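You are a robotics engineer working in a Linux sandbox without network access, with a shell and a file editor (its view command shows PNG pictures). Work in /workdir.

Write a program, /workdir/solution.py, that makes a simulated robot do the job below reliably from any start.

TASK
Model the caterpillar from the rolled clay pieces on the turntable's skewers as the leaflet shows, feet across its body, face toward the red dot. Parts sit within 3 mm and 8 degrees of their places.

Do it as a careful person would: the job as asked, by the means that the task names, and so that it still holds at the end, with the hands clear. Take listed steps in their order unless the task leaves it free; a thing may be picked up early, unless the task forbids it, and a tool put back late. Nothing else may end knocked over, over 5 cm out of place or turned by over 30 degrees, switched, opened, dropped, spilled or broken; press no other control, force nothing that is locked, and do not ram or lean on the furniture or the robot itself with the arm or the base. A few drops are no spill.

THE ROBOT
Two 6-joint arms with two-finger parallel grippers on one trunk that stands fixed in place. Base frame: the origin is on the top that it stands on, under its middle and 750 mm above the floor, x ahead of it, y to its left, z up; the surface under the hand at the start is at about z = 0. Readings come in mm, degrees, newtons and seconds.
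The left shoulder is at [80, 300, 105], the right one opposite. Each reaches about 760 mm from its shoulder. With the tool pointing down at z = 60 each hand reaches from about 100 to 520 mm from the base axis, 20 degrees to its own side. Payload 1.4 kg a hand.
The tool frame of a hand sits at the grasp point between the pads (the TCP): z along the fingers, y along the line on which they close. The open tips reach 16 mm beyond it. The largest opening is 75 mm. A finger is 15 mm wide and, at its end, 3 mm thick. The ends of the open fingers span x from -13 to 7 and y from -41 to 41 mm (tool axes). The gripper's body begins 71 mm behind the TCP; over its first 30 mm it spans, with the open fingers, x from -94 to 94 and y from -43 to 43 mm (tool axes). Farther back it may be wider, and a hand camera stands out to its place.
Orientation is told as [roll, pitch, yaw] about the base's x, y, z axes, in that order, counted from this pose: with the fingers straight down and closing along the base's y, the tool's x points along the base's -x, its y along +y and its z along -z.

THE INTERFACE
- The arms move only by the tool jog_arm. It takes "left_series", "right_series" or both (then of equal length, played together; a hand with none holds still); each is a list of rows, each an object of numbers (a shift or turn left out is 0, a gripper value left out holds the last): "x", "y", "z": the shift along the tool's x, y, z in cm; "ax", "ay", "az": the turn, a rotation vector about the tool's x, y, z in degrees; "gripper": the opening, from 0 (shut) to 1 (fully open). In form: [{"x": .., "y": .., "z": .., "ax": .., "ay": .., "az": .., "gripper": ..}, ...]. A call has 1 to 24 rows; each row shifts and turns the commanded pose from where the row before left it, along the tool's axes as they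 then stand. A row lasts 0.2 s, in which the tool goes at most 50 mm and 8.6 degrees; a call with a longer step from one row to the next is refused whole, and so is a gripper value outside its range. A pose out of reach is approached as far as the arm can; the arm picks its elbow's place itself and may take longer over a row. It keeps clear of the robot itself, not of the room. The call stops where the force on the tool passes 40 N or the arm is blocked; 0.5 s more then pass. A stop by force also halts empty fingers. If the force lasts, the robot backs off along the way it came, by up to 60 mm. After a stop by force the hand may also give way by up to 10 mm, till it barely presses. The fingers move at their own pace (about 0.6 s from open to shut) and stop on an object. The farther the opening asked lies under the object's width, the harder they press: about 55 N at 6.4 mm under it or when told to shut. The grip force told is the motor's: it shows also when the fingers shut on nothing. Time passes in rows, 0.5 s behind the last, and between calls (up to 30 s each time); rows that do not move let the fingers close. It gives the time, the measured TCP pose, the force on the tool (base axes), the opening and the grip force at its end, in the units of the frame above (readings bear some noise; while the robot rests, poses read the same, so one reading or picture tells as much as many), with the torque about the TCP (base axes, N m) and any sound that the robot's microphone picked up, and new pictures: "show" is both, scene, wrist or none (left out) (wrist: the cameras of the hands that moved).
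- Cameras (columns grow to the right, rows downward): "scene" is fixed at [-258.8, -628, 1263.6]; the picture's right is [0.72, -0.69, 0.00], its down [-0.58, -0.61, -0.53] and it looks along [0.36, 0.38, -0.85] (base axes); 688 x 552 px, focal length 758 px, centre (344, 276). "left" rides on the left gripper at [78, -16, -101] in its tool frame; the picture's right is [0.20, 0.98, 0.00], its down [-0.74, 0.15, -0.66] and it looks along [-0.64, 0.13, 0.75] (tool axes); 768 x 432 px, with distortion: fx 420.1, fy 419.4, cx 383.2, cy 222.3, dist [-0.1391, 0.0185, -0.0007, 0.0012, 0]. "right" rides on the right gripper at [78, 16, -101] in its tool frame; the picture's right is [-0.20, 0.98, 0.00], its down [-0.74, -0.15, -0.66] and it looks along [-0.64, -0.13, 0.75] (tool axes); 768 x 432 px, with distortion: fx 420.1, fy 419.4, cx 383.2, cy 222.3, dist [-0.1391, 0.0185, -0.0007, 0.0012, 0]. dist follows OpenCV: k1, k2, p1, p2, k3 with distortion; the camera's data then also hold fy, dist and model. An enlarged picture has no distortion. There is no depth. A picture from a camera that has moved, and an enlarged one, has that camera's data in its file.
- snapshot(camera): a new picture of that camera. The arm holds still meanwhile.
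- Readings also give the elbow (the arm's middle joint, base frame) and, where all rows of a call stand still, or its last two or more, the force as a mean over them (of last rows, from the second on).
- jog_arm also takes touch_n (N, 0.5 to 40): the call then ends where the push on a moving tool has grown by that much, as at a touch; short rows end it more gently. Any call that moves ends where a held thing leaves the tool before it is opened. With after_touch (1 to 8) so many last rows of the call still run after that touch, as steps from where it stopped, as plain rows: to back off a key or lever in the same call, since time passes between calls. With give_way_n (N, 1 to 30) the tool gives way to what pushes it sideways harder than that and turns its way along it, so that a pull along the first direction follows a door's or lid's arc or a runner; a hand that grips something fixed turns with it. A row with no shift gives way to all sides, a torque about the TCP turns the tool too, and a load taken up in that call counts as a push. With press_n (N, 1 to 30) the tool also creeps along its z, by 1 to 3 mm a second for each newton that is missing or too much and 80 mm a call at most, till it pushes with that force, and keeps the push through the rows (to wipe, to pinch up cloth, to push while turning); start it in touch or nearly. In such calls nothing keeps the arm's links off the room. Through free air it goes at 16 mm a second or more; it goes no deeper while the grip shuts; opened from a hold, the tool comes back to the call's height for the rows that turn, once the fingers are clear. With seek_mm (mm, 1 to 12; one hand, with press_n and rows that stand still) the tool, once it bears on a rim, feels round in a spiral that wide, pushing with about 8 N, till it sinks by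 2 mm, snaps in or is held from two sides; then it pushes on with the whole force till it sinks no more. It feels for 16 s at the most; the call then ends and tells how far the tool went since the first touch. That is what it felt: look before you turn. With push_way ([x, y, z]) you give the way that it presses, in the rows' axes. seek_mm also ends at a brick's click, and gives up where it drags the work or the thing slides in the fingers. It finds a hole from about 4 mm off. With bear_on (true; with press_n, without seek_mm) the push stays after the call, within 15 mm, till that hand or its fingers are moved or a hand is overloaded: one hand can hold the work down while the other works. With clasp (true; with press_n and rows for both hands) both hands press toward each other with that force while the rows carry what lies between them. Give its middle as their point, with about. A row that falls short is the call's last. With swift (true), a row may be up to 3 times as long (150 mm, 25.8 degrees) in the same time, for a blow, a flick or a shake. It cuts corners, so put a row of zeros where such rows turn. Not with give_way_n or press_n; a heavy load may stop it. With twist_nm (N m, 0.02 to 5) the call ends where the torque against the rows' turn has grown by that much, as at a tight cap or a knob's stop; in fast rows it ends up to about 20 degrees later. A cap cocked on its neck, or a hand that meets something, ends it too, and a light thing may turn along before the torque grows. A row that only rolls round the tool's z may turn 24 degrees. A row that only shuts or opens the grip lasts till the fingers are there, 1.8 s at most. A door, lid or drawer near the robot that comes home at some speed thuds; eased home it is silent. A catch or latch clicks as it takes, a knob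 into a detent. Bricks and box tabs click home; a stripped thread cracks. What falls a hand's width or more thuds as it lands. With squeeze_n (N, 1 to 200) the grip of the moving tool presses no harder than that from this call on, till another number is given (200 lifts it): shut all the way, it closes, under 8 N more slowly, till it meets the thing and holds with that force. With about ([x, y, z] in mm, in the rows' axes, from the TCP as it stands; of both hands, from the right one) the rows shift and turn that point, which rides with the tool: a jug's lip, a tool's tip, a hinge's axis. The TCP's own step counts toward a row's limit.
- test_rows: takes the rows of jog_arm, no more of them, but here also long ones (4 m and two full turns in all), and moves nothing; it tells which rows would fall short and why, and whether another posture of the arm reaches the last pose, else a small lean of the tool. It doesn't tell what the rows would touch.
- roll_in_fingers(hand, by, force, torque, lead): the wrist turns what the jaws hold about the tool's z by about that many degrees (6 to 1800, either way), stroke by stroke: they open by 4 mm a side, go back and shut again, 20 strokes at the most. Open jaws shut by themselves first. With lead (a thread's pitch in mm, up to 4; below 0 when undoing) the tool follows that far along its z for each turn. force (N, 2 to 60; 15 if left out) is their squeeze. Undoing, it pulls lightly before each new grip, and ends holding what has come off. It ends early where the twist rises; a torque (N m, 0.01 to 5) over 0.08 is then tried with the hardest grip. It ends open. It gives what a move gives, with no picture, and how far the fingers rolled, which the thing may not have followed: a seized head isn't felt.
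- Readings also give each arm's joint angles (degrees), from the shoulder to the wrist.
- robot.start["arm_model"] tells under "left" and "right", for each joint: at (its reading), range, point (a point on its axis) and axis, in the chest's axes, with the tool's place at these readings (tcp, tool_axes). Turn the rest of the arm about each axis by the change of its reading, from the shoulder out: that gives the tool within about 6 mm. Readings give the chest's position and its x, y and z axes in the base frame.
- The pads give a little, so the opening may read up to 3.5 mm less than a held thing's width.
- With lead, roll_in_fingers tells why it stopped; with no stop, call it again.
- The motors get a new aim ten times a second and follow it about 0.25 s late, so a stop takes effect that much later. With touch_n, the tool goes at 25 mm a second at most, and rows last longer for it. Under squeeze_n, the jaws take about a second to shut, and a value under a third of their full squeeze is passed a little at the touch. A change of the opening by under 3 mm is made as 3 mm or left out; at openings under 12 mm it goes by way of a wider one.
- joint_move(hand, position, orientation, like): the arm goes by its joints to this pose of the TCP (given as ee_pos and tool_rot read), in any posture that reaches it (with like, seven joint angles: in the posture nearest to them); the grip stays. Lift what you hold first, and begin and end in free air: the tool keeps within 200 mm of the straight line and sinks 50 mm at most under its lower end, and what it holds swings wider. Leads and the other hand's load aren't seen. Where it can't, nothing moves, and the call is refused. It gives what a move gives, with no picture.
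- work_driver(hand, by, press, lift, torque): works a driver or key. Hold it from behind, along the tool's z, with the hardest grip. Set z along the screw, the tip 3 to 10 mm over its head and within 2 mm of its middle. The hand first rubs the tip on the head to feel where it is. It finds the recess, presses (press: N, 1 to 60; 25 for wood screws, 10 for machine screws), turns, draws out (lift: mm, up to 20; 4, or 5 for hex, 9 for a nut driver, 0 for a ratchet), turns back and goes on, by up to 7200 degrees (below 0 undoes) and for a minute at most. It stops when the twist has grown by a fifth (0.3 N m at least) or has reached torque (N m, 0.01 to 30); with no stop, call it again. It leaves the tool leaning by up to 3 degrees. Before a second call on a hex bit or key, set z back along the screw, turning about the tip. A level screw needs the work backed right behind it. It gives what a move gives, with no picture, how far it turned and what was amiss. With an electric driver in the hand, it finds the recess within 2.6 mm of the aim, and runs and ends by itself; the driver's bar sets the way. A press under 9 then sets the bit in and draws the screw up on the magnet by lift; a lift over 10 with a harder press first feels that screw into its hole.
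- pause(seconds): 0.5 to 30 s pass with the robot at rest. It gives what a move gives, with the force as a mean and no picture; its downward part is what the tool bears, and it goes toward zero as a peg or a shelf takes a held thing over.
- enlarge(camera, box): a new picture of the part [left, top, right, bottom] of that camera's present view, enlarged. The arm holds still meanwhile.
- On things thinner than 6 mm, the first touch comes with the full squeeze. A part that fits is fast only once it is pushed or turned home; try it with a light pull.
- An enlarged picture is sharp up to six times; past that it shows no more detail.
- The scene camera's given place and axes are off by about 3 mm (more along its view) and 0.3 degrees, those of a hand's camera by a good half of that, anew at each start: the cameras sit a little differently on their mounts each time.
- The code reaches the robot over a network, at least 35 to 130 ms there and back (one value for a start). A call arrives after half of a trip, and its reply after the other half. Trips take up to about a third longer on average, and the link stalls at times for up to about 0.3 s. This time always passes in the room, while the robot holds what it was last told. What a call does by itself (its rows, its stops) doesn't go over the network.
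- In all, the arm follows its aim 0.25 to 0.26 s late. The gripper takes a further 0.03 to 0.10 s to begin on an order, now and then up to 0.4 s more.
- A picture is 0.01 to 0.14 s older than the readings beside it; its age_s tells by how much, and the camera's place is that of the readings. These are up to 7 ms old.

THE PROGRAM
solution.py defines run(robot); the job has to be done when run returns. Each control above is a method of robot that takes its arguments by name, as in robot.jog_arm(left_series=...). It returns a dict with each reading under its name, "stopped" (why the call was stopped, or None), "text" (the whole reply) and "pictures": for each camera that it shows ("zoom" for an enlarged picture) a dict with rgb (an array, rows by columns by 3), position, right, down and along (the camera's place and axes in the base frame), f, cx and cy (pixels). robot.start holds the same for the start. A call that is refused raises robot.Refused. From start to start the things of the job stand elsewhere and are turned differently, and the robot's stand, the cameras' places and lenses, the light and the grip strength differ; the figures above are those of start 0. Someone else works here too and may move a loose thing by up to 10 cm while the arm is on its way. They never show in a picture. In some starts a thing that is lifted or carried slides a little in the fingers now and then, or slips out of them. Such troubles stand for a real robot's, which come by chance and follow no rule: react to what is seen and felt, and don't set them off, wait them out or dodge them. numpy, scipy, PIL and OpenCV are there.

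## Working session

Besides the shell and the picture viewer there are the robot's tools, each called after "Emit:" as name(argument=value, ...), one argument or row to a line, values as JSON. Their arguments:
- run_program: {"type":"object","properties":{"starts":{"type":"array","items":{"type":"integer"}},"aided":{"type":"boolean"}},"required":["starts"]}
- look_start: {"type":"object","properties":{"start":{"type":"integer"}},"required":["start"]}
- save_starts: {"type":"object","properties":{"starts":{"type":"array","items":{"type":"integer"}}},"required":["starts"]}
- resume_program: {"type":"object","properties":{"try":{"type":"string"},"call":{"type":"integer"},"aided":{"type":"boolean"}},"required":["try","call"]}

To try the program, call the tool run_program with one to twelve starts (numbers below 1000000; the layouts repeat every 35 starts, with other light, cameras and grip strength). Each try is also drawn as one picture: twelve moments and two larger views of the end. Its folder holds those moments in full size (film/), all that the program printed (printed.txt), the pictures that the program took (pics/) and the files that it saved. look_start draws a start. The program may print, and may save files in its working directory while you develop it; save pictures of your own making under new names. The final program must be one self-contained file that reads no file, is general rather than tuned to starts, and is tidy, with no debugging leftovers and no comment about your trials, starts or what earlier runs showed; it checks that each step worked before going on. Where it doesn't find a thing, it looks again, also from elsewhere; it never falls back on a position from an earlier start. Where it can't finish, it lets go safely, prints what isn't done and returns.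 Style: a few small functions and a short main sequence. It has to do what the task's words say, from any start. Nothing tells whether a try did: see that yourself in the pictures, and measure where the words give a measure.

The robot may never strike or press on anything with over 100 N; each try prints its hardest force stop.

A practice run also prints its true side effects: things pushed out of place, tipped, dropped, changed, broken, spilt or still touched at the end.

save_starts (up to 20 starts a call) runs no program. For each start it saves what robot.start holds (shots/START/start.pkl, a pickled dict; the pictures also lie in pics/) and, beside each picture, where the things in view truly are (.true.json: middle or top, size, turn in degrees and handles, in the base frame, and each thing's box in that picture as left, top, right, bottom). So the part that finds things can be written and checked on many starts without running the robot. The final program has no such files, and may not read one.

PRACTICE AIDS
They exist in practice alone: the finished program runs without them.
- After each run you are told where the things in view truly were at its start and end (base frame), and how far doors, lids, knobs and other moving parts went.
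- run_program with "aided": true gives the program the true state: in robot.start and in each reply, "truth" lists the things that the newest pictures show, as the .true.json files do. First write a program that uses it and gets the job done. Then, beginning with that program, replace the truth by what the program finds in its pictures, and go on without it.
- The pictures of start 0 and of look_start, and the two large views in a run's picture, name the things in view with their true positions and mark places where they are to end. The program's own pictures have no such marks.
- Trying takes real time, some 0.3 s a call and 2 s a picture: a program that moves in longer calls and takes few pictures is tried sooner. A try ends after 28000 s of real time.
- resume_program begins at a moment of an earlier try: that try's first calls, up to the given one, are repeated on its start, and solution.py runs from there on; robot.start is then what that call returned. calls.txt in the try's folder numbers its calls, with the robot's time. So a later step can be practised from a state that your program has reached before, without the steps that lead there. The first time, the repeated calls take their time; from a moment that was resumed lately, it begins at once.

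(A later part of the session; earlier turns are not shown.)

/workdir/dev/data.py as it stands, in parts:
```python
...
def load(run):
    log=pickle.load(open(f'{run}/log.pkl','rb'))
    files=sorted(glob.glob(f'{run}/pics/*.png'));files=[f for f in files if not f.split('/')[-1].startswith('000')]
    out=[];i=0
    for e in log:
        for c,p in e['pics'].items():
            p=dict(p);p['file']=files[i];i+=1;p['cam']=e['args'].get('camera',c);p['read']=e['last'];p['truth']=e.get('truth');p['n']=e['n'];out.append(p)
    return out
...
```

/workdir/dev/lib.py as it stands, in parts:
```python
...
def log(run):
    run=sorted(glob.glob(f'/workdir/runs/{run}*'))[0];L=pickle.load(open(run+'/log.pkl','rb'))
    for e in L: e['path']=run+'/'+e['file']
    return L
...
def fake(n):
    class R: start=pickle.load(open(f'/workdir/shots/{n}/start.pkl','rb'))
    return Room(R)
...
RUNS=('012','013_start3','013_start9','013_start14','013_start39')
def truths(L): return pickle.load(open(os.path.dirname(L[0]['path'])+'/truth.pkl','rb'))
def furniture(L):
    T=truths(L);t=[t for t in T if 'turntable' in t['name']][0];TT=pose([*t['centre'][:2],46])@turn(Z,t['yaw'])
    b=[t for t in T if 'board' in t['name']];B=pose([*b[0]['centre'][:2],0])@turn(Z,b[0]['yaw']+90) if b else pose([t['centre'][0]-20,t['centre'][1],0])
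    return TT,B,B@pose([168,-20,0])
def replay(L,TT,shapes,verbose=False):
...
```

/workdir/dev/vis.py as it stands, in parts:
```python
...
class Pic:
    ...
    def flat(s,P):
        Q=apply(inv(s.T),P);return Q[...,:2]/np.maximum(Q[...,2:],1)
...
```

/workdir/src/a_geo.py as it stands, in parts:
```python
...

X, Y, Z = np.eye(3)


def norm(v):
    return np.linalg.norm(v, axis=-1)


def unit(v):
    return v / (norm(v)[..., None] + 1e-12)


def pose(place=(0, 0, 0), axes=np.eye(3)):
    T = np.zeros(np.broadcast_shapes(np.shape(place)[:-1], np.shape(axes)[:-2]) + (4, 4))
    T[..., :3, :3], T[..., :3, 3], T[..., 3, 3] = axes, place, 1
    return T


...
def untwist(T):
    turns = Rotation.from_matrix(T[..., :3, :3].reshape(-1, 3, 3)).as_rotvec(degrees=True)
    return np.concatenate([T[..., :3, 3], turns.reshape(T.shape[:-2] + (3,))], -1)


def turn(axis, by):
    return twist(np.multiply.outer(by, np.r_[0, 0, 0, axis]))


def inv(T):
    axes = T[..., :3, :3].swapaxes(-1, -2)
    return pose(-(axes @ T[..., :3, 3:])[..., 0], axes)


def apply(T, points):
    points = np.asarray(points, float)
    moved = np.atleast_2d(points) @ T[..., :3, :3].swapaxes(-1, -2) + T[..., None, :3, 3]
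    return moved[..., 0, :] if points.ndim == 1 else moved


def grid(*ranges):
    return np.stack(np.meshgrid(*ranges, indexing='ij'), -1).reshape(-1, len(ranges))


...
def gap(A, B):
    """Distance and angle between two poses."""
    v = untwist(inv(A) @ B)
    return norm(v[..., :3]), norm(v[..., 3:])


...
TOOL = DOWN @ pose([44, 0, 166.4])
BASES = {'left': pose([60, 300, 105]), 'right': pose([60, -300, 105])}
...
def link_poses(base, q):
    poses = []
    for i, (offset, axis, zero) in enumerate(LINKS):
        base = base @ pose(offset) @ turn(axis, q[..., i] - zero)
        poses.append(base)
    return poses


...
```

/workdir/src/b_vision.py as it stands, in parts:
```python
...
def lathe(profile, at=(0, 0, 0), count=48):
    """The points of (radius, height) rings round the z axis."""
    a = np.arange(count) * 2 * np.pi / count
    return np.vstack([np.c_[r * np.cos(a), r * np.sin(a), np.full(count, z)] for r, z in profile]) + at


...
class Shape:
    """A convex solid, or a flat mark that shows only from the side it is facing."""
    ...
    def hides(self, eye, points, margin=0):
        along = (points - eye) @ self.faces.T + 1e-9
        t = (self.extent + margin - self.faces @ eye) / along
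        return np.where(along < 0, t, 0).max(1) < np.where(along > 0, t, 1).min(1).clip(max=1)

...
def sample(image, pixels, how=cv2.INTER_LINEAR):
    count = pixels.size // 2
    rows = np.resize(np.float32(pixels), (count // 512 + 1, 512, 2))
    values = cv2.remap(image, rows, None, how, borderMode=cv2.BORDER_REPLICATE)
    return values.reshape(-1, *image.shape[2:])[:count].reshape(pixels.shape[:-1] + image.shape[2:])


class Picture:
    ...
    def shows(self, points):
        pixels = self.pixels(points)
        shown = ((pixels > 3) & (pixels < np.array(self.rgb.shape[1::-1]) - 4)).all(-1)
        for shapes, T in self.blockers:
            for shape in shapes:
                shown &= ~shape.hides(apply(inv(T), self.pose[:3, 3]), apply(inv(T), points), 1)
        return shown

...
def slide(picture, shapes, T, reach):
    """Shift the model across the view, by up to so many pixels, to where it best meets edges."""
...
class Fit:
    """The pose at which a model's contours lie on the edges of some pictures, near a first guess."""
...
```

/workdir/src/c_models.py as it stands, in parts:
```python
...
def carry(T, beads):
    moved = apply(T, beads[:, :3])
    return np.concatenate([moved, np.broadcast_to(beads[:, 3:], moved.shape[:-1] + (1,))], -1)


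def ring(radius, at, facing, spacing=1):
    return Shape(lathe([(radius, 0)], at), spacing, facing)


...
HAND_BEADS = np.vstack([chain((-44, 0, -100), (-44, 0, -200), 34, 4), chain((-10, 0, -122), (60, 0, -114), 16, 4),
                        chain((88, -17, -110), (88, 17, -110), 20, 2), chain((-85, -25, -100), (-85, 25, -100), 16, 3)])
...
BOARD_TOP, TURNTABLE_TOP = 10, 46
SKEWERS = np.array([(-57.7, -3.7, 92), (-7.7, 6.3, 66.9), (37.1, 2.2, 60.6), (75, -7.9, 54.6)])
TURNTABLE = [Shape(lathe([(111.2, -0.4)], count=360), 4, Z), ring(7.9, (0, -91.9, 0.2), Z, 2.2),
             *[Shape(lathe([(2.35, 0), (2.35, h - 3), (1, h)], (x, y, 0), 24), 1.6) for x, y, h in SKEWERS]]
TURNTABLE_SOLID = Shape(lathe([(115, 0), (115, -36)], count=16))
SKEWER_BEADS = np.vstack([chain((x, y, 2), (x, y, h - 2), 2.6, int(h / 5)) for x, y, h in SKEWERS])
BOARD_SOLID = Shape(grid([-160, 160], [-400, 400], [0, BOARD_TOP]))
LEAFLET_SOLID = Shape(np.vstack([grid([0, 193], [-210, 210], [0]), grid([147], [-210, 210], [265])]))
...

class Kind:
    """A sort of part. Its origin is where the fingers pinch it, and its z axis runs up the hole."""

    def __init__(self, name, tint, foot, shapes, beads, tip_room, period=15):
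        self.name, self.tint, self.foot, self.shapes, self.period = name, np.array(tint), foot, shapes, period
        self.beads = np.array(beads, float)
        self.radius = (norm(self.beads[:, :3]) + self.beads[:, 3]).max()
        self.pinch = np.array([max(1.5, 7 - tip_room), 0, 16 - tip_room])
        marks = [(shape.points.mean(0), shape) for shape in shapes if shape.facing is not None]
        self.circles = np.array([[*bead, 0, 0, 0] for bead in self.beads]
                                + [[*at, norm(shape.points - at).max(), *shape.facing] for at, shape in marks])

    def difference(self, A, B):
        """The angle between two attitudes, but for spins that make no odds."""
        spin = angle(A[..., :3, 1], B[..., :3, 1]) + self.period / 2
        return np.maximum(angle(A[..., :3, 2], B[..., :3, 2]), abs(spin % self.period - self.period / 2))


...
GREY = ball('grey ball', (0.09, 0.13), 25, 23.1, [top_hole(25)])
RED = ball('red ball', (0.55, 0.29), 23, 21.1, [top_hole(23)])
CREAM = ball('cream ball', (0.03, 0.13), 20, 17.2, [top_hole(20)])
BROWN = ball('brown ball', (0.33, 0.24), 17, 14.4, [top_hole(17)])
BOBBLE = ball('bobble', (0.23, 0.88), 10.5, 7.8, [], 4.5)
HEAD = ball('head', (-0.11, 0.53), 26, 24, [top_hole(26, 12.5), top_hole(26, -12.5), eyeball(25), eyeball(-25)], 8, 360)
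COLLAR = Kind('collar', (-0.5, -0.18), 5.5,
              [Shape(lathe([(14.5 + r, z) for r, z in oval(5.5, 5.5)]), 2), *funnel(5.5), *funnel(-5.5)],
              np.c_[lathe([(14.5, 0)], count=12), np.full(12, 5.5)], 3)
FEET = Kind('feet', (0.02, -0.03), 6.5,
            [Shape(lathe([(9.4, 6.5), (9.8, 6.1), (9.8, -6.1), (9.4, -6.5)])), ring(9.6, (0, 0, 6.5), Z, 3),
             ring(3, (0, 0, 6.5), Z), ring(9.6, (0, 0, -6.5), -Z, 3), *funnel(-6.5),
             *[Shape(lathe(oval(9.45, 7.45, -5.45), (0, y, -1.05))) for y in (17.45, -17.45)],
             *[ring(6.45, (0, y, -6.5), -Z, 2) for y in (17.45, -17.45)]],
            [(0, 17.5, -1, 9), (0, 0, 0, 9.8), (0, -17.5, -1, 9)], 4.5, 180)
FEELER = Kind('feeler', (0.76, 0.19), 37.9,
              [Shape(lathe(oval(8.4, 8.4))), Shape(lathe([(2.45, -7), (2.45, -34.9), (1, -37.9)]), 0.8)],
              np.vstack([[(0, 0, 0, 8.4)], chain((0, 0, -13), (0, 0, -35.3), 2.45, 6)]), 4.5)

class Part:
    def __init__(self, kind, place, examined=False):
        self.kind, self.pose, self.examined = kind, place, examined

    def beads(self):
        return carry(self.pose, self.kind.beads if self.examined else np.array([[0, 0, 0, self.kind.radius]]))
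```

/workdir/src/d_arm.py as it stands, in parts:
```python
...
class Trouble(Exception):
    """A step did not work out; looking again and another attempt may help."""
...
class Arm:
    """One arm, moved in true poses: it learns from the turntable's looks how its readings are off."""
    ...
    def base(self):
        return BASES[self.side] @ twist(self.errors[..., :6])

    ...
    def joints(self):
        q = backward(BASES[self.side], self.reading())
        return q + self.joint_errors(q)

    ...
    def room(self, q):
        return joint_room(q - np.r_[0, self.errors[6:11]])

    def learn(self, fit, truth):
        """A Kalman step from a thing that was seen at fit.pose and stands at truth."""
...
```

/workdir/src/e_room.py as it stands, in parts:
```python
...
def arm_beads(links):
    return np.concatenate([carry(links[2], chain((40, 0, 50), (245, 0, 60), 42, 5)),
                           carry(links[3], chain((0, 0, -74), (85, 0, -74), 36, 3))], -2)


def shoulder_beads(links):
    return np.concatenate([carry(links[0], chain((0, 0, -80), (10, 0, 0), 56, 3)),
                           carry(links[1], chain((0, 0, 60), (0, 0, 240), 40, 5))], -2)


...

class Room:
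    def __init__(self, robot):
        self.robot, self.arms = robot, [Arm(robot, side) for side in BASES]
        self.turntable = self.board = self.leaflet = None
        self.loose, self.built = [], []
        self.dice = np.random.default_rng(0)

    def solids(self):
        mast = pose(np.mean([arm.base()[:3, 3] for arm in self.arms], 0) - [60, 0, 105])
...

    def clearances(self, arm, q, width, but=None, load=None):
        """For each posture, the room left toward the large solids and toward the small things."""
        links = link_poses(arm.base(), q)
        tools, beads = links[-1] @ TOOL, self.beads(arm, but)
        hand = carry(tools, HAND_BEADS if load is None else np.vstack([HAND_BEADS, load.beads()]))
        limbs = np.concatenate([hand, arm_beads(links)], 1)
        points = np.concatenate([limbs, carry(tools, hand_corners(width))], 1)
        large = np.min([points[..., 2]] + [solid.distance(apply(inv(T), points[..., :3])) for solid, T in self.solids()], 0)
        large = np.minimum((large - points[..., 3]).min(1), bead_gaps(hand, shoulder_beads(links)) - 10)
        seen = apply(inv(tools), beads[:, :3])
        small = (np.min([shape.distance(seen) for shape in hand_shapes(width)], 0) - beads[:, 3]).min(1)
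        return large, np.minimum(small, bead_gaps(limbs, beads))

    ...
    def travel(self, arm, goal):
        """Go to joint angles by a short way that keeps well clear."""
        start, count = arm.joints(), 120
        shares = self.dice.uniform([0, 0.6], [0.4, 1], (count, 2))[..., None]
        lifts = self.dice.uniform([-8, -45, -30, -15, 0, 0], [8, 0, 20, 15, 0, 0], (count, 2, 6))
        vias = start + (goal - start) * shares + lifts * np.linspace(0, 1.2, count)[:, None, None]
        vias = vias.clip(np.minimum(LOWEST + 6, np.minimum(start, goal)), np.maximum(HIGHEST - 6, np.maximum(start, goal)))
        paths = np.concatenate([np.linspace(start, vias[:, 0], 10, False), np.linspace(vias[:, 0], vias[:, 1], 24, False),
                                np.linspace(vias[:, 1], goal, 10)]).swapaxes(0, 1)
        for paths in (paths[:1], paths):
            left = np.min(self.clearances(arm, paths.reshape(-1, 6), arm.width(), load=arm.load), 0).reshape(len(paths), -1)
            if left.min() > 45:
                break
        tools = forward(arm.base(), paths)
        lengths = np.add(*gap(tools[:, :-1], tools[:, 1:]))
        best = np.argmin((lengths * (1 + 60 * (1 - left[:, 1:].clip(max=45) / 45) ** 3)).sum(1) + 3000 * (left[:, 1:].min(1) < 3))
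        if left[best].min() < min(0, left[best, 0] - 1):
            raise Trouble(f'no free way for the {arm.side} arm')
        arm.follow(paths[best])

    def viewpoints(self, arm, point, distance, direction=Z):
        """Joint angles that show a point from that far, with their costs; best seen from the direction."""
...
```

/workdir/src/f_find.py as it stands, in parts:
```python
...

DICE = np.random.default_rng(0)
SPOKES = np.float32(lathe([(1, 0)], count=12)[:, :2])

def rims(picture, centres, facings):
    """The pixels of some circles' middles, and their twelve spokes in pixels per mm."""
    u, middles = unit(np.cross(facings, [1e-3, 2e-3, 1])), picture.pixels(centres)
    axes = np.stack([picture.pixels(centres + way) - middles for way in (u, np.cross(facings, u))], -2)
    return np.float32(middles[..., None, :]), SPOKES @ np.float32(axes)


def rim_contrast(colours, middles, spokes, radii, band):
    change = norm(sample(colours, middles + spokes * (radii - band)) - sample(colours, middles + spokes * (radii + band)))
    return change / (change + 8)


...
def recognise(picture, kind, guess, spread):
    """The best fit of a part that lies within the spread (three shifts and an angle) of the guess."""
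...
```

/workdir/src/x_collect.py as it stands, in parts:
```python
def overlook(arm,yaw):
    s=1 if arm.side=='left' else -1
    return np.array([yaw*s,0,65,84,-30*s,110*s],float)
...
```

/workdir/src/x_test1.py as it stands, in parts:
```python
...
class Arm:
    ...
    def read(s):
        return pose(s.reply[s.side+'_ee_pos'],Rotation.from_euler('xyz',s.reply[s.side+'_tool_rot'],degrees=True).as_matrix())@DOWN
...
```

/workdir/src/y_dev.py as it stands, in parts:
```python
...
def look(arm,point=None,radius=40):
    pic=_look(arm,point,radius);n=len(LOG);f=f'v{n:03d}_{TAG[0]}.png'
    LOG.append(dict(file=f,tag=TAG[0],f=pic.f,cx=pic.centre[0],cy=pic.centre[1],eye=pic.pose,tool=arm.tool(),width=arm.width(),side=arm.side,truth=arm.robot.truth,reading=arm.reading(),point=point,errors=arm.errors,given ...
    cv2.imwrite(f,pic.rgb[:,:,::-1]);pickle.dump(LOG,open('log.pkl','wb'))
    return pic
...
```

View /workdir/viz/m2.png

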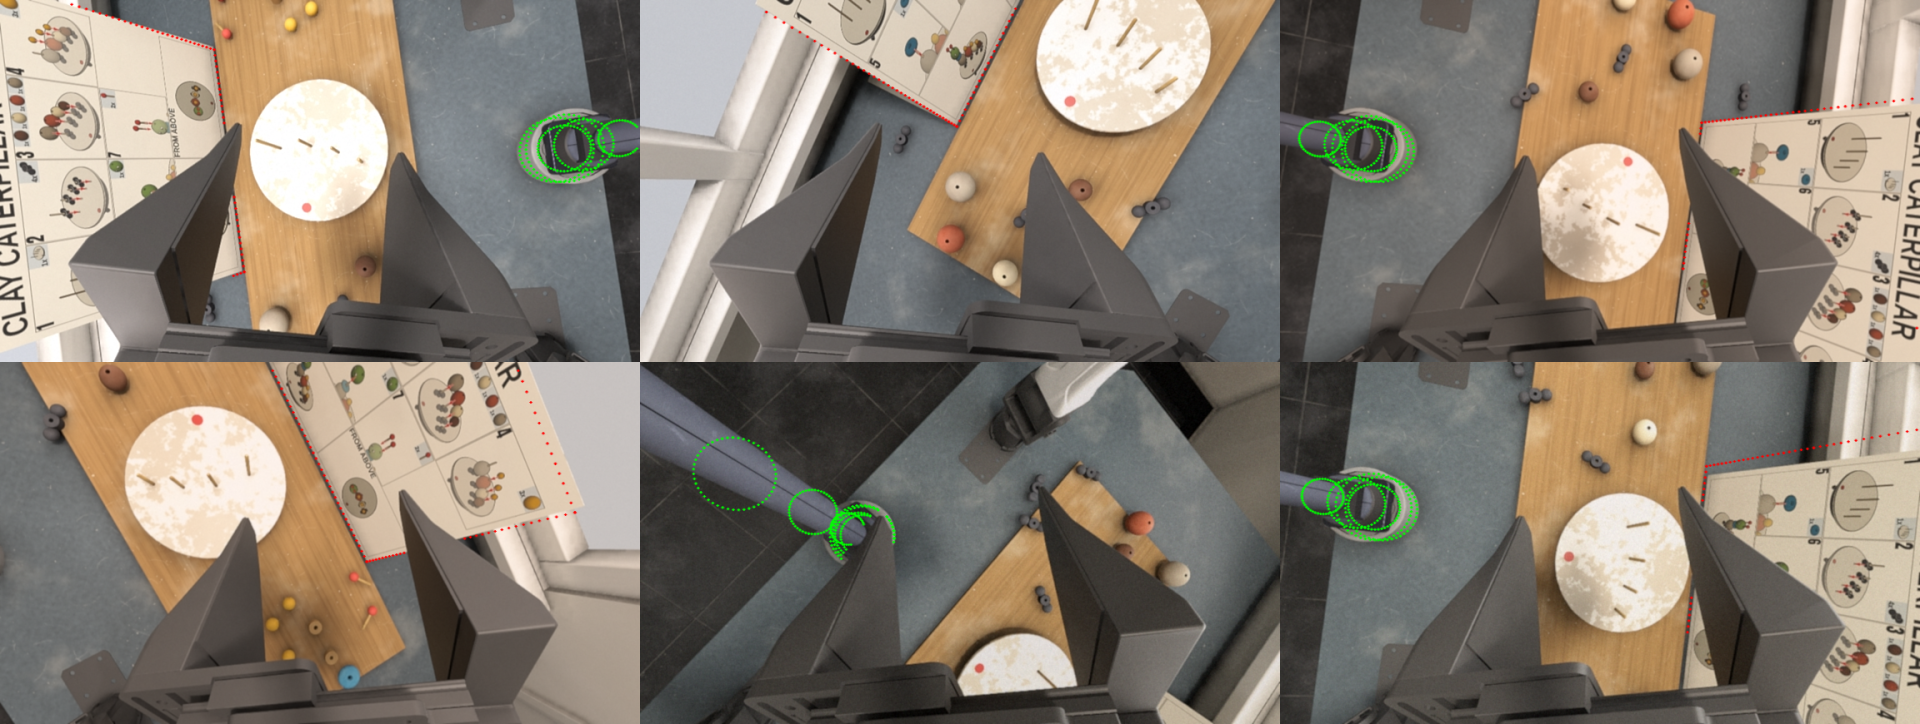

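View /workdir/viz/m.png

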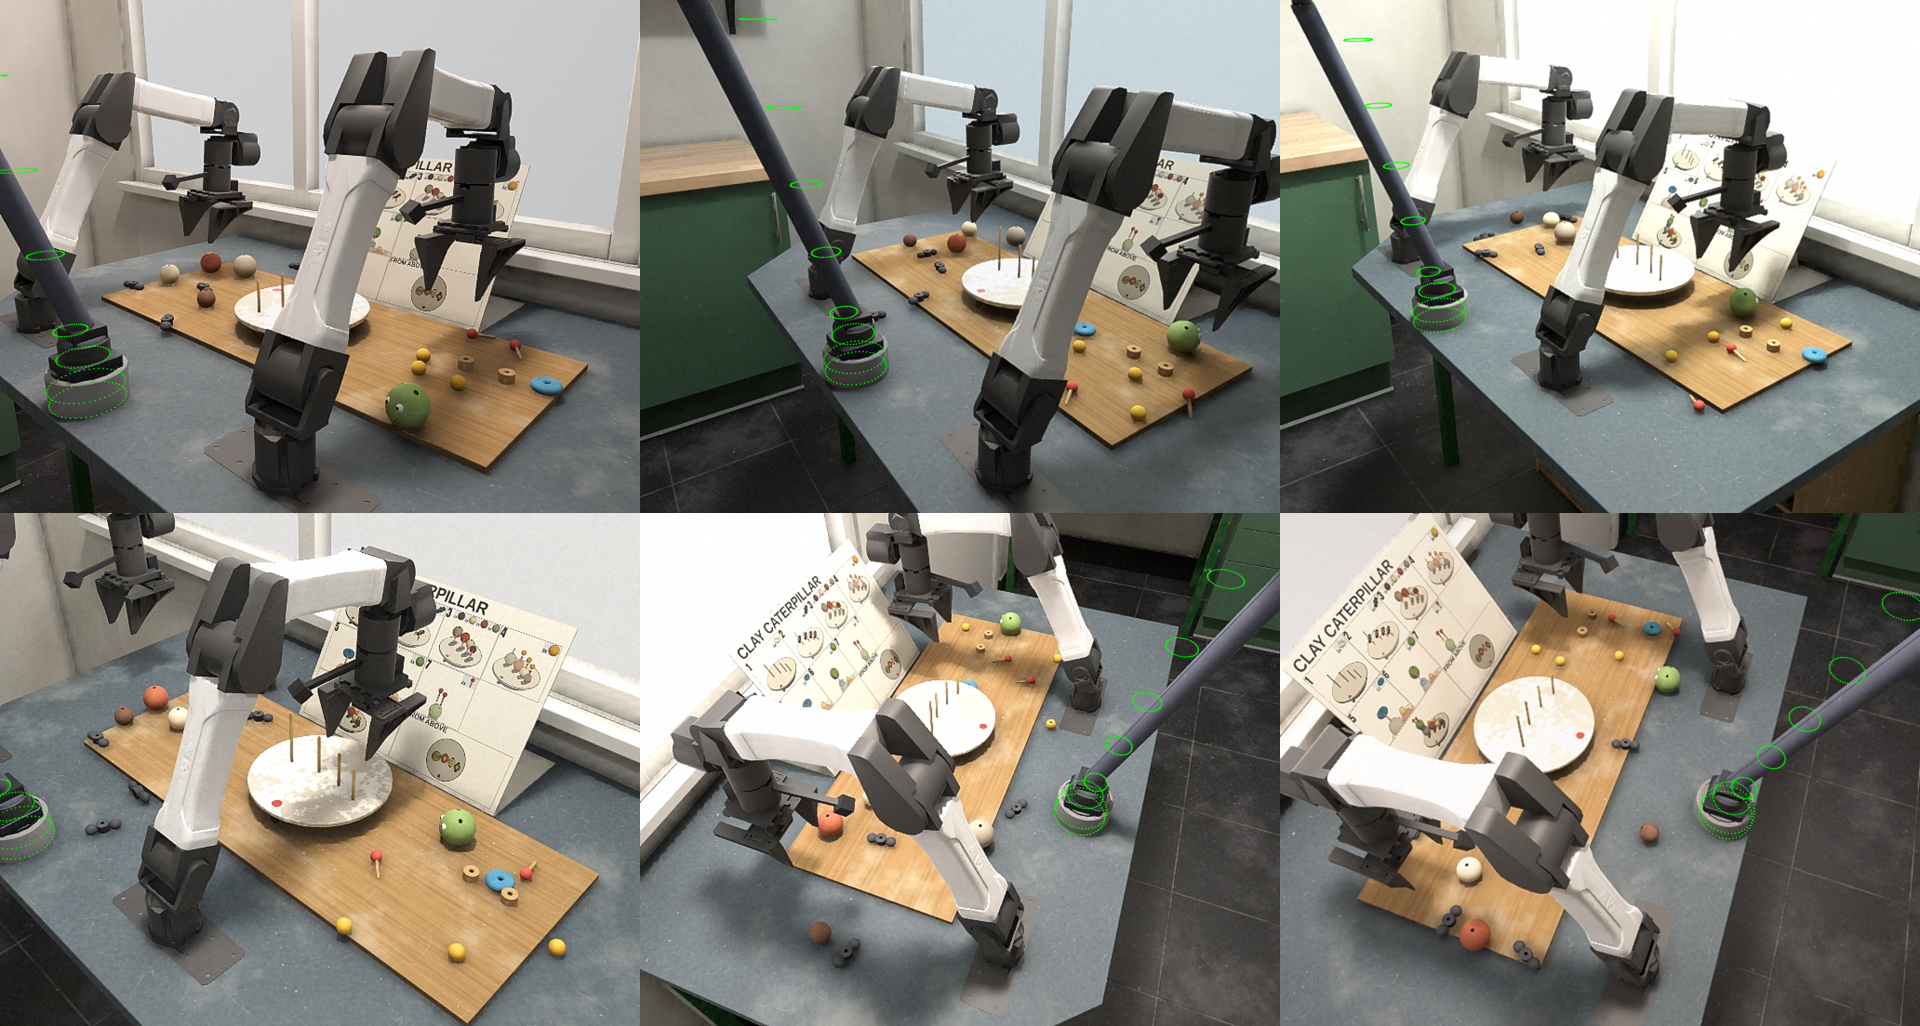

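```bash
cd /workdir
cp /tmp/r1.py dev/r1.py; python3 - <<'E'
s=open('src/c_models.py').read()
a=s.index("BOARD_SOLID =");b=s.index("class Kind")
s=s[:a]+'''HOLDERS = [(29, -275, 0), (29, -335, 0)]
HOLDER_BEADS = np.vstack([np.c_[lathe([(6.5, 19.5)], at, 8), np.full(8, 5.5)] for at in HOLDERS])
BOARD = [Shape(grid([-160, 160], [-400, 400], [BOARD_TOP]), 10, Z),
         *[ring(radius, np.add(at, 24 * Z), Z, 2) for at in HOLDERS for radius in (3, 11)]]
BOARD_SOLID = Shape(grid([-160, 160], [-400, 400], [0, BOARD_TOP]))
LEAFLET = [Shape([(0, -210, 0), (0, 210, 0), (145, 210, 265), (145, -210, 265)], 8, unit(np.array([-265, 0, 145])))]
LEAFLET_SOLID = Shape(np.vstack([grid([0, 193], [-210, 210], [0]), grid([138, 150], [-210, 210], [265])]))
WALL_SOLID = Shape(grid([205, 400], [-1500, 1500], [0, 1500]))
MAST_SOLIDS = [Shape(lathe([(49, 0), (49, 40), (44, 75)], count=16)),
               Shape(np.vstack([lathe([(26, 60)], count=12), lathe([(26, 600)], (-180, 0, 0), 12)]))]


'''+s[b:]
open('src/c_models.py','w').write(s)

s=open('src/e_room.py').read()
a=s.index("class Room");b=s.index("    def clearances")
s=s[:a]+'''def overlook(arm, yaw=70):
    """A high posture that looks down on the table; at this yaw it is out of the other arm's way."""
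    side = 1 if arm.side == 'left' else -1
    return np.array([yaw * side, 0, 65, 84, -30 * side, 110 * side], float)


class Room:
    def __init__(self, robot):
        self.arms = [Arm(robot, side) for side in BASES]
        self.turntable = self.board = self.leaflet = self.busy = None
        self.loose, self.built = [], []

    def solids(self):
        mast = pose(np.mean([arm.base()[:3, 3] for arm in self.arms], 0) - [60, 0, 105])
        standing = [(TURNTABLE_SOLID, self.turntable), (BOARD_SOLID, self.board), (LEAFLET_SOLID, self.leaflet),
                    (WALL_SOLID, self.leaflet), *[(solid, mast) for solid in MAST_SOLIDS]]
        return [(solid, T) for solid, T in standing if T is not None]

    def floor(self, points):
        on_board = (abs(apply(inv(self.board), points)[..., :2]) < [160, 400]).all(-1)
        return np.where(norm(points[..., :2] - self.turntable[:2, 3]) < 112, TURNTABLE_TOP, BOARD_TOP * on_board)

    def model(self):
        """The shapes of the turntable with what is built on it."""
        return TURNTABLE + [Shape(apply(part.pose, shape.points), 2.5) for part in self.built
                            for shape in part.kind.shapes if shape.facing is None]

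    def beads(self, arm, but):
        other = self.arms[arm is self.arms[0]]
        links = link_poses(other.base(), overlook(other))
        beads = [arm_beads(links), shoulder_beads(links), carry(links[-1] @ TOOL, HAND_BEADS)]
        beads += [part.beads() for part in self.loose if part is not but]
        if self.board is not None:
            beads.append(carry(self.board, HOLDER_BEADS))
        if self.turntable is not None:
            beads += [carry(self.turntable, b) for b in [SKEWER_BEADS] + [part.beads() for part in self.built]]
        return np.vstack(beads)

    def sees(self, picture, points):
        """Which points neither the furniture, the model nor the robot hides."""
        eye, shown = picture.pose[:3, 3], picture.shows(points)
        for solid, T in self.solids():
            shown &= ~solid.hides(apply(inv(T), eye), apply(inv(T), points), -1)
        beads = np.vstack([shoulder_beads(link_poses(arm.base(), arm.joints())) for arm in self.arms]
                          + [carry(self.turntable, part.beads()) for part in self.built])
        rays = unit(points - eye)[:, None]
        along = (rays * (beads[:, :3] - eye)).sum(-1).clip(0, norm(points - eye)[:, None])
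        return shown & (norm(eye + rays * along[..., None] - beads[:, :3]) > beads[:, 3]).all(1)

'''+s[b:]
s=s.replace("self.dice","DICE").replace('''        start, count = arm.joints(), 120
''','''        if self.busy not in (arm, None):
            self.travel(self.busy, overlook(self.busy))
        self.busy, start, count = arm, arm.joints(), 120
''')
open('src/e_room.py','w').write(s)
s=open('src/f_find.py').read()
s=s.replace("DICE = np.random.default_rng(0)\n","")
open('src/f_find.py','w').write(s)
s=open('src/a_geo.py').read()
s=s.replace("X, Y, Z = np.eye(3)\n","X, Y, Z = np.eye(3)\nDICE = np.random.default_rng(0)\n")
open('src/a_geo.py','w').write(s)
E
cat > src/g_survey.py <<'E'


# ---------------------------------------------------------------- surveying the table

SWEEP = (70, 35, 0, -35, -70)
WOOD = np.array([0.24, 0.39])


def tints(picture):
    """Log red over green and log green over blue, which shade hardly changes."""
    return -np.diff(np.log(cv2.GaussianBlur(np.float32(picture.rgb), (0, 0), 1.5) + 3), axis=-1)


def whiteness(picture):
    return cv2.GaussianBlur(np.float32(picture.rgb.min(-1)) / 255, (0, 0), 2)


def woodiness(picture):
    return np.float32(np.exp(-(norm(tints(picture) - WOOD) / 0.3) ** 2))


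def locate(pictures, face, shade, lowest, highest):
    """The level pose, between two bounds of (x, y, z, yaw), at which a flat face most stands out by its shade."""
    corners = face.points[cv2.convexHull(np.float32(face.points[:, :2]), returnPoints=False)[:, 0]]
    rim = np.linspace(corners, np.roll(corners, 1, 0), 8, False).swapaxes(0, 1).reshape(-1, 3)
    rim, middle = rim[::len(rim) // 32], corners.mean(0)
    pairs = np.vstack([middle + (rim - middle) * (1 + side * band) for side in (-1, 1) for band in (0.03, 0.1, 0.25)])
    shades = []
    for picture in pictures:
        height, width = picture.rgb.shape[:2]
        rays = picture.rays(grid(np.arange(0, height, 4), np.arange(0, width, 4))[:, ::-1])
        shown = np.uint8(picture.shows(picture.pose[:3, 3] + 250 * rays)).reshape(-1, (width + 3) // 4)
        shades.append(np.where(cv2.resize(cv2.erode(shown, None), (width, height)), shade(picture), np.nan))
    tried = DICE.uniform(lowest, highest, (2500, 4))
    for step in (30, 15, 8, 4, 2, 0):
        poses = pose(tried[:, :3]) @ turn(Z, tried[:, 3])
        seen = [sample(image, picture.pixels(apply(poses, pairs))) for picture, image in zip(pictures, shades)]
        order = np.argsort(-np.nansum(np.subtract(*np.split(np.array(seen), 2, -1)), (0, 2)))
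        tried = DICE.normal(np.repeat(tried[order[:10]], 30, 0), step * np.array([1, 1, 0, 0.25]))
    return poses[order[0]]


def spot_turntable(room, picture):
    disc = locate([picture], TURNTABLE[0], whiteness, [150, -500, TURNTABLE_TOP, 0], [600, 400, TURNTABLE_TOP, 0])
    disc = Fit([picture], TURNTABLE[:1], disc, [20, 4], (20, 12, 8, 5)).pose
    turned = disc @ turn(Z, np.arange(0, 360, 3))
    redness = sample(picture.lab, picture.pixels(apply(turned, TURNTABLE[1].points[::8] * 0.3 - 64.3 * Y)))[..., 1]
    return Fit([picture], room.model(), turned[redness.mean(1).argmax()], [20, 6])


def find_turntable(room, arm):
    for yaw in (-35, -15, -55, 5, -75, 25):
        room.travel(arm, overlook(arm, yaw))
        fit = spot_turntable(room, arm.look())
        if fit.quality > 0.65 and fit.marks == 2 and fit.hits.sum() > 150:
            return fit
    raise Trouble(f'the {arm.side} camera finds no turntable')


def level(T, height):
    return pose([T[0, 3], T[1, 3], height]) @ turn(Z, np.degrees(np.arctan2(T[1, 0], T[0, 0])))


def calibrate(room, arm):
    """Learn the arm's errors from views of the turntable in postures that differ widely."""
    fit = find_turntable(room, arm)
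    if room.turntable is None:
        room.turntable = level(fit.pose, TURNTABLE_TOP)
        room.leaflet = pose(room.turntable[:3, 3] * [1, 1, 0] + 140 * X)  # to be kept clear of till it is found
    arm.learn(fit, room.turntable)
    options = [room.viewpoints(arm, apply(room.turntable, 20 * Z), distance) for distance in (270, 340, 410)]
    postures, costs = map(np.concatenate, zip(*options))
    postures, costs = postures[costs < costs.min() + 7], costs[costs < costs.min() + 7]
    chosen, used = [arm.joints()], 0
    while len(chosen) < 9:
        novelty = np.min([norm((postures - q) * [1, 1, 1, 1.5, 1.2, 0.6]) for q in chosen], 0)
        chosen.append(postures[np.argmax(novelty - 4 * costs)])
    chosen.pop(0)
    while chosen:
        room.travel(arm, chosen.pop(np.argmin([abs(q - arm.joints()).max() for q in chosen])))
        picture = arm.look()
        fit = max((Fit([picture], room.model(), slide(picture, TURNTABLE, room.turntable, reach), [20, 6])
                   for reach in (15, 45)), key=lambda fit: fit.score)
        used += fit.quality > 0.65 and arm.learn(fit, room.turntable)
    if used < 5:
        raise Trouble(f'too few good views of the turntable for the {arm.side} arm')


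def disc_scores(picture, tint, kind, centres):
    """How much a round thing of the kind's size and tint shows at each of the centres."""
    scores, radius = np.zeros(len(centres)), 19 if kind is COLLAR else kind.beads[0, 3]
    slack = 0.15 + norm(kind.tint) / 10
    likely = norm(sample(tint, picture.pixels(centres)) - kind.tint) < 2 * slack
    sights = unit(picture.pose[:3, 3] - centres[likely])
    middles, spokes = rims(picture, centres[likely], unit(sights + 5 * Z) if kind is COLLAR else sights)
    edge = np.sort(rim_contrast(picture.lab, middles, spokes, radius, 1.9), 1)[:, :8].mean(1)
    off_tint = np.sort(norm(sample(tint, middles + spokes * 0.65 * radius) - kind.tint), 1)[:, 9]
    scores[likely] = edge - 2 * (off_tint - slack).clip(min=0) - 0.2 * off_tint
    return scores


def spot_parts(room, picture):
    xs, ys = np.arange(0, 760, 2.0), np.arange(-800, 700, 2.0)
    floor = grid(xs, ys, [0.0])
    pixels = picture.pixels(floor)
    in_view = (norm(floor - picture.pose[:3, 3]) < 700) & ((pixels > 0) & (pixels < picture.rgb.shape[1::-1])).all(1)
    floor[in_view, 2] = room.floor(floor[in_view])
    tint, parts = tints(picture), []
    for kind in KINDS:
        centres, scores = floor + min(kind.foot, kind.beads[0, 3]) * Z, np.zeros(len(floor), np.float32)
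        scores[in_view] = disc_scores(picture, tint, kind, centres[in_view]).clip(min=0)
        scores = scores.reshape(len(xs), -1)
        if kind is FEET:
            discs, toes = cv2.dilate(scores, None), np.rint(lathe([(8.75, 0)], count=36)[:18, :2]).astype(int)
            pairs = np.max([np.minimum(np.roll(discs, toe, (0, 1)), np.roll(discs, -toe, (0, 1))) for toe in toes], 0)
            scores = 0.7 * pairs + 0.5 * np.minimum(scores, 2 * pairs)
        peaks = np.flatnonzero((scores > 0.25) & (scores == cv2.dilate(scores, np.ones((9, 9)))))
        peaks = peaks[room.sees(picture, centres[peaks] + 3 * Z)]
        parts += [Part(kind, pose(centres[i]), scores.flat[i] - norm(centres[i] - picture.pose[:3, 3]) / 5000) for i in peaks]
    dot = apply(room.turntable, TURNTABLE[1].points.mean(0))
    return [part for part in parts if norm(part.pose[:3, 3] - dot) > 15]


def best_parts(room, parts):
    """The likeliest of some sightings: no two on one spot, and no more of a kind than are yet to be used."""
    held = [arm.load for arm in room.arms if arm.load]
    kept = []
    for part in sorted(parts, key=lambda part: -part.score):
        taken = sum(other.kind is part.kind for other in kept + held + room.built)
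        if taken < sum(seat.kind is part.kind for seat in SEATS) and all(
                norm(part.pose[:2, 3] - other.pose[:2, 3]) > 0.6 * (part.kind.girth + other.kind.girth) for other in kept):
            kept.append(part)
    return kept


def find_furniture(room, pictures):
    board = locate(pictures, BOARD[0], woodiness, [150, -500, 0, -45], [550, 400, 0, 45])
    board = max((Fit(pictures, BOARD, board @ turn(Z, by), [9, 9, 0.01, 0.01, 0.01, 2], (12, 8, 6, 4)) for by in (0, 180)),
                key=lambda fit: fit.score)
    for picture in pictures:
        picture.blockers.append(([TURNTABLE_SOLID], room.turntable))
    leaflet = locate(pictures, LEAFLET[0], whiteness, [380, -500, 0, -30], [700, 400, 0, 30])
    leaflet = Fit(pictures, LEAFLET, leaflet, [9, 9, 0.01, 0.01, 0.01, 2], (16, 12, 8, 6))
    for picture in pictures:
        picture.blockers.pop()
    return board, leaflet
E
python3 - <<'E'
s=open('/workdir/src/c_models.py').read()
a=s.index("class Part")
s=s[:a].rstrip()+'''
KINDS = [FEET, GREY, RED, CREAM, BROWN, BOBBLE, COLLAR, HEAD, FEELER]


class Part:
    """A part and its pose: in the room if loose, in the tool if held, on the turntable if built in."""

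    def __init__(self, kind, place, score=1):
        self.kind, self.pose, self.score = kind, place, score

    def examined(self):
        return self.score == 1

    def beads(self):
        return carry(self.pose, self.kind.beads if self.examined() else np.array([[0, 0, 0, self.kind.girth]]))


class Seat:
    """Where a part belongs on the turntable, and by how much it is then threaded on."""

    def __init__(self, kind, place, depth):
        self.kind, self.pose, self.depth = kind, pose(place), depth


def skewered(kind, skewer, bottom):
    x, y, tip = SKEWERS[skewer]
    return Seat(kind, (x, y, bottom + kind.foot), tip - bottom)


SEATS = [*[skewered(FEET, i, 0) for i in range(4)],
         *[skewered(kind, i, 13) for i, kind in enumerate([GREY, RED, CREAM, BROWN])],
         skewered(BOBBLE, 1, 56.7), skewered(BOBBLE, 2, 49.8), skewered(BOBBLE, 3, 43.9),
         skewered(COLLAR, 0, 60.8), skewered(HEAD, 0, 71.8),
         *[Seat(FEELER, (SKEWERS[0, 0] + x, SKEWERS[0, 1], 144), 12) for x in (-12.5, 12.5)]]
'''
s=s.replace("        self.pinch = np.array([max(1.5, 7 - tip_room), 0, 16 - tip_room])\n","        self.girth, self.tip_room = min(self.radius, 2.5 * self.beads[0, 3]), tip_room\n")
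open('/workdir/src/c_models.py','w').write(s)
E
sed -i "s/^    return TT,B,B@pose(\[168,-20,0\])/    return TT,B,B@pose([167.5,-14,0])/" dev/lib.py
cat > /tmp/g1.py <<'E'
exec(open('/workdir/dev/lib.py').read())
for r in RUNS:
    L=pickle.load(open(f'/tmp/L_{r}.pkl','rb'));TT,B,LF=furniture(L);room=fake(0);t0=time.time()
    out=[]
    for e in log(r):
        if e['tag']=='raw' or e['tag']=='survey':
            f=spot_turntable(room,picture(e));d,a=gap(f.pose,TT);out.append(f"{'*' if f.quality>.65 and f.marks==2 and f.hits.sum()>150 else ''}{f.quality:.2f},{f.marks},{f.hits.sum()},{d:.0f}")
    print(r,*out,round(time.time()-t0,1));t0=time.time()
    room.turntable=TT;pics=[picture(e) for e in L if e['tag']=='survey']
    b,l=find_furniture(room,pics);room.board,room.leaflet=b.pose,l.pose
    print(' board',untwist(inv(B)@b.pose),b.quality.round(2),b.marks,'leaflet',untwist(inv(LF)@l.pose),l.quality.round(2),round(time.time()-t0,1));t0=time.time()
    P=sum((spot_parts(room,p) for p in pics),[]);K=best_parts(room,P);T=[t for t in L[27]['truth'] if 0]+truths(L)
    print(' ',round(time.time()-t0,1),len(K),*[f"{p.kind.name[:4]} {p.score:.2f} {min(norm(np.array(t['centre'][:2])-p.pose[:2,3]) for t in T if all(w in t['name'] for w in p.kind.name.split())):.0f}|" for p in K])
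    F=[p for p in P if all(norm(p.pose[:2,3]-k.pose[:2,3])>25 for k in K)];print('   FP',*[f"{p.kind.name[:4]} {p.score:.2f} {p.pose[:2,3].astype(int)}" for p in sorted(F,key=lambda p:-p.score)[:5]])
E
python3 /tmp/g1.py
```

```text
012 *1.00,2,364,19 0.91,1,51,11 *0.98,2,450,3 0.94,1,108,2 0.12,0,33,521 0.12,0,73,532 0.65,1,154,10 0.16,0,82,495 *1.00,2,222,4 *0.99,2,268,4 *0.99,2,575,3 0.98,1,95,5 1.8
 board [ 2.14  0.03 -0.   -0.   -0.   -0.98] 0.62 1 leaflet [-110.    -74.33   -0.      0.     -0.     36.15] 0.28 1.9
  6.9 14 feel 0.67 15| feet 0.66 4| bobb 0.65 1| bobb 0.64 1| feet 0.63 1| brow 0.57 3| head 0.57 1| feet 0.56 1| bobb 0.53 4| coll 0.52 6| feel 0.50 15| feet 0.39 326| crea 0.31 502| grey 0.27 420|
   FP crea 0.31 [286 -88] feet 0.30 [ 258 -156] brow 0.30 [ 302 -540] feet 0.30 [208 176] feet 0.29 [ 380 -248]
013_start3 0.24,0,97,278 0.65,1,74,4 *0.97,2,301,4 0.10,0,46,424 0.08,0,30,535 0.08,0,39,544 1.00,1,142,9 0.18,0,60,531 0.08,0,42,434 0.64,1,123,4 *1.00,2,347,4 *0.96,2,377,5 1.6
 board [ 0.37 -0.55 -0.   -0.   -0.   -0.11] 0.54 1 leaflet [ 8.57 20.14  0.    0.   -0.    0.05] 0.79 3.9
  6.5 14 crea 0.72 2| coll 0.67 3| feet 0.67 3| feel 0.66 15| bobb 0.66 1| feet 0.66 2| feel 0.66 13| bobb 0.64 2| bobb 0.64 2| grey 0.56 2| brow 0.55 1| red  0.48 1| feet 0.45 4| feet 0.44 255|
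   FP grey 0.40 [ 534 -362] feet 0.40 [192  44] feet 0.39 [ 524 -350] feet 0.38 [194  40] feet 0.38 [ 522 -376]
013_start9 *0.99,2,372,34 0.68,1,55,5 *0.99,2,332,4 *0.99,2,471,4 0.74,1,88,6 0.13,0,31,524 *1.00,2,284,21 0.10,0,64,503 *0.99,2,277,3 *0.98,2,387,3 0.55,1,237,5 0.11,0,25,459 1.5
 board [-1.03 -0.33 -0.    0.   -0.   -0.16] 0.48 0 leaflet [-152.46  -79.93    0.     -0.      0.     20.48] 0.28 2.0
  7.1 13 coll 0.67 6| feet 0.65 2| feel 0.64 9| bobb 0.63 1| bobb 0.62 2| crea 0.61 4| head 0.60 4| bobb 0.59 5| feet 0.51 4| brow 0.50 1| feet 0.47 5| feet 0.35 188| grey 0.28 297|
   FP feet 0.31 [252 -94] brow 0.31 [308 294] crea 0.31 [264 -12] feet 0.29 [254  -2] brow 0.27 [212 344]
013_start14 1.00,1,80,15 0.92,1,279,5 *0.98,2,336,4 0.13,0,55,459 0.11,0,43,532 0.06,0,39,542 1.00,1,130,9 0.19,0,70,533 1.00,1,46,3 0.71,1,145,4 *1.00,2,360,4 *0.95,2,375,5 1.4
 board [ 0.11  2.16  0.   -0.   -0.   -0.23] 0.62 0 leaflet [-0.16 -1.27  0.   -0.   -0.   -0.06] 0.74 3.8
  6.3 15 bobb 0.71 2| coll 0.70 2| bobb 0.66 1| feel 0.64 16| feel 0.64 14| crea 0.64 1| feet 0.64 4| head 0.60 0| red  0.59 5| grey 0.59 2| feet 0.58 4| brow 0.56 3| bobb 0.54 3| feet 0.42 3| feet 0.42 162|
   FP feet 0.42 [102 -68] feet 0.40 [100 -72] grey 0.38 [ 534 -368] feet 0.38 [ 526 -374] grey 0.38 [ 422 -296]
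013_start39 *0.98,2,375,5 0.83,1,50,7 *1.00,2,347,3 0.96,1,379,4 1.00,1,87,8 0.08,0,18,314 0.58,1,173,4 0.08,0,52,498 *1.00,2,340,3 *0.99,2,390,3 0.46,1,154,4 0.07,0,21,467 1.4
 board [ 0.04 -1.19 -0.    0.    0.   -0.38] 0.61 4 leaflet [-107.25  -84.32    0.     -0.     -0.     44.05] 0.26 1.8
  6.6 14 feel 0.71 11| bobb 0.70 2| coll 0.66 2| bobb 0.65 3| crea 0.64 1| feel 0.63 12| feet 0.63 1| bobb 0.62 1| head 0.57 1| feet 0.42 2| feet 0.33 6| feet 0.32 273| grey 0.28 326| brow 0.25 603|
   FP crea 0.36 [530  36] feet 0.32 [156 260] feet 0.31 [ 350 -132] feet 0.31 [ 378 -136] crea 0.30 [288  20]
```

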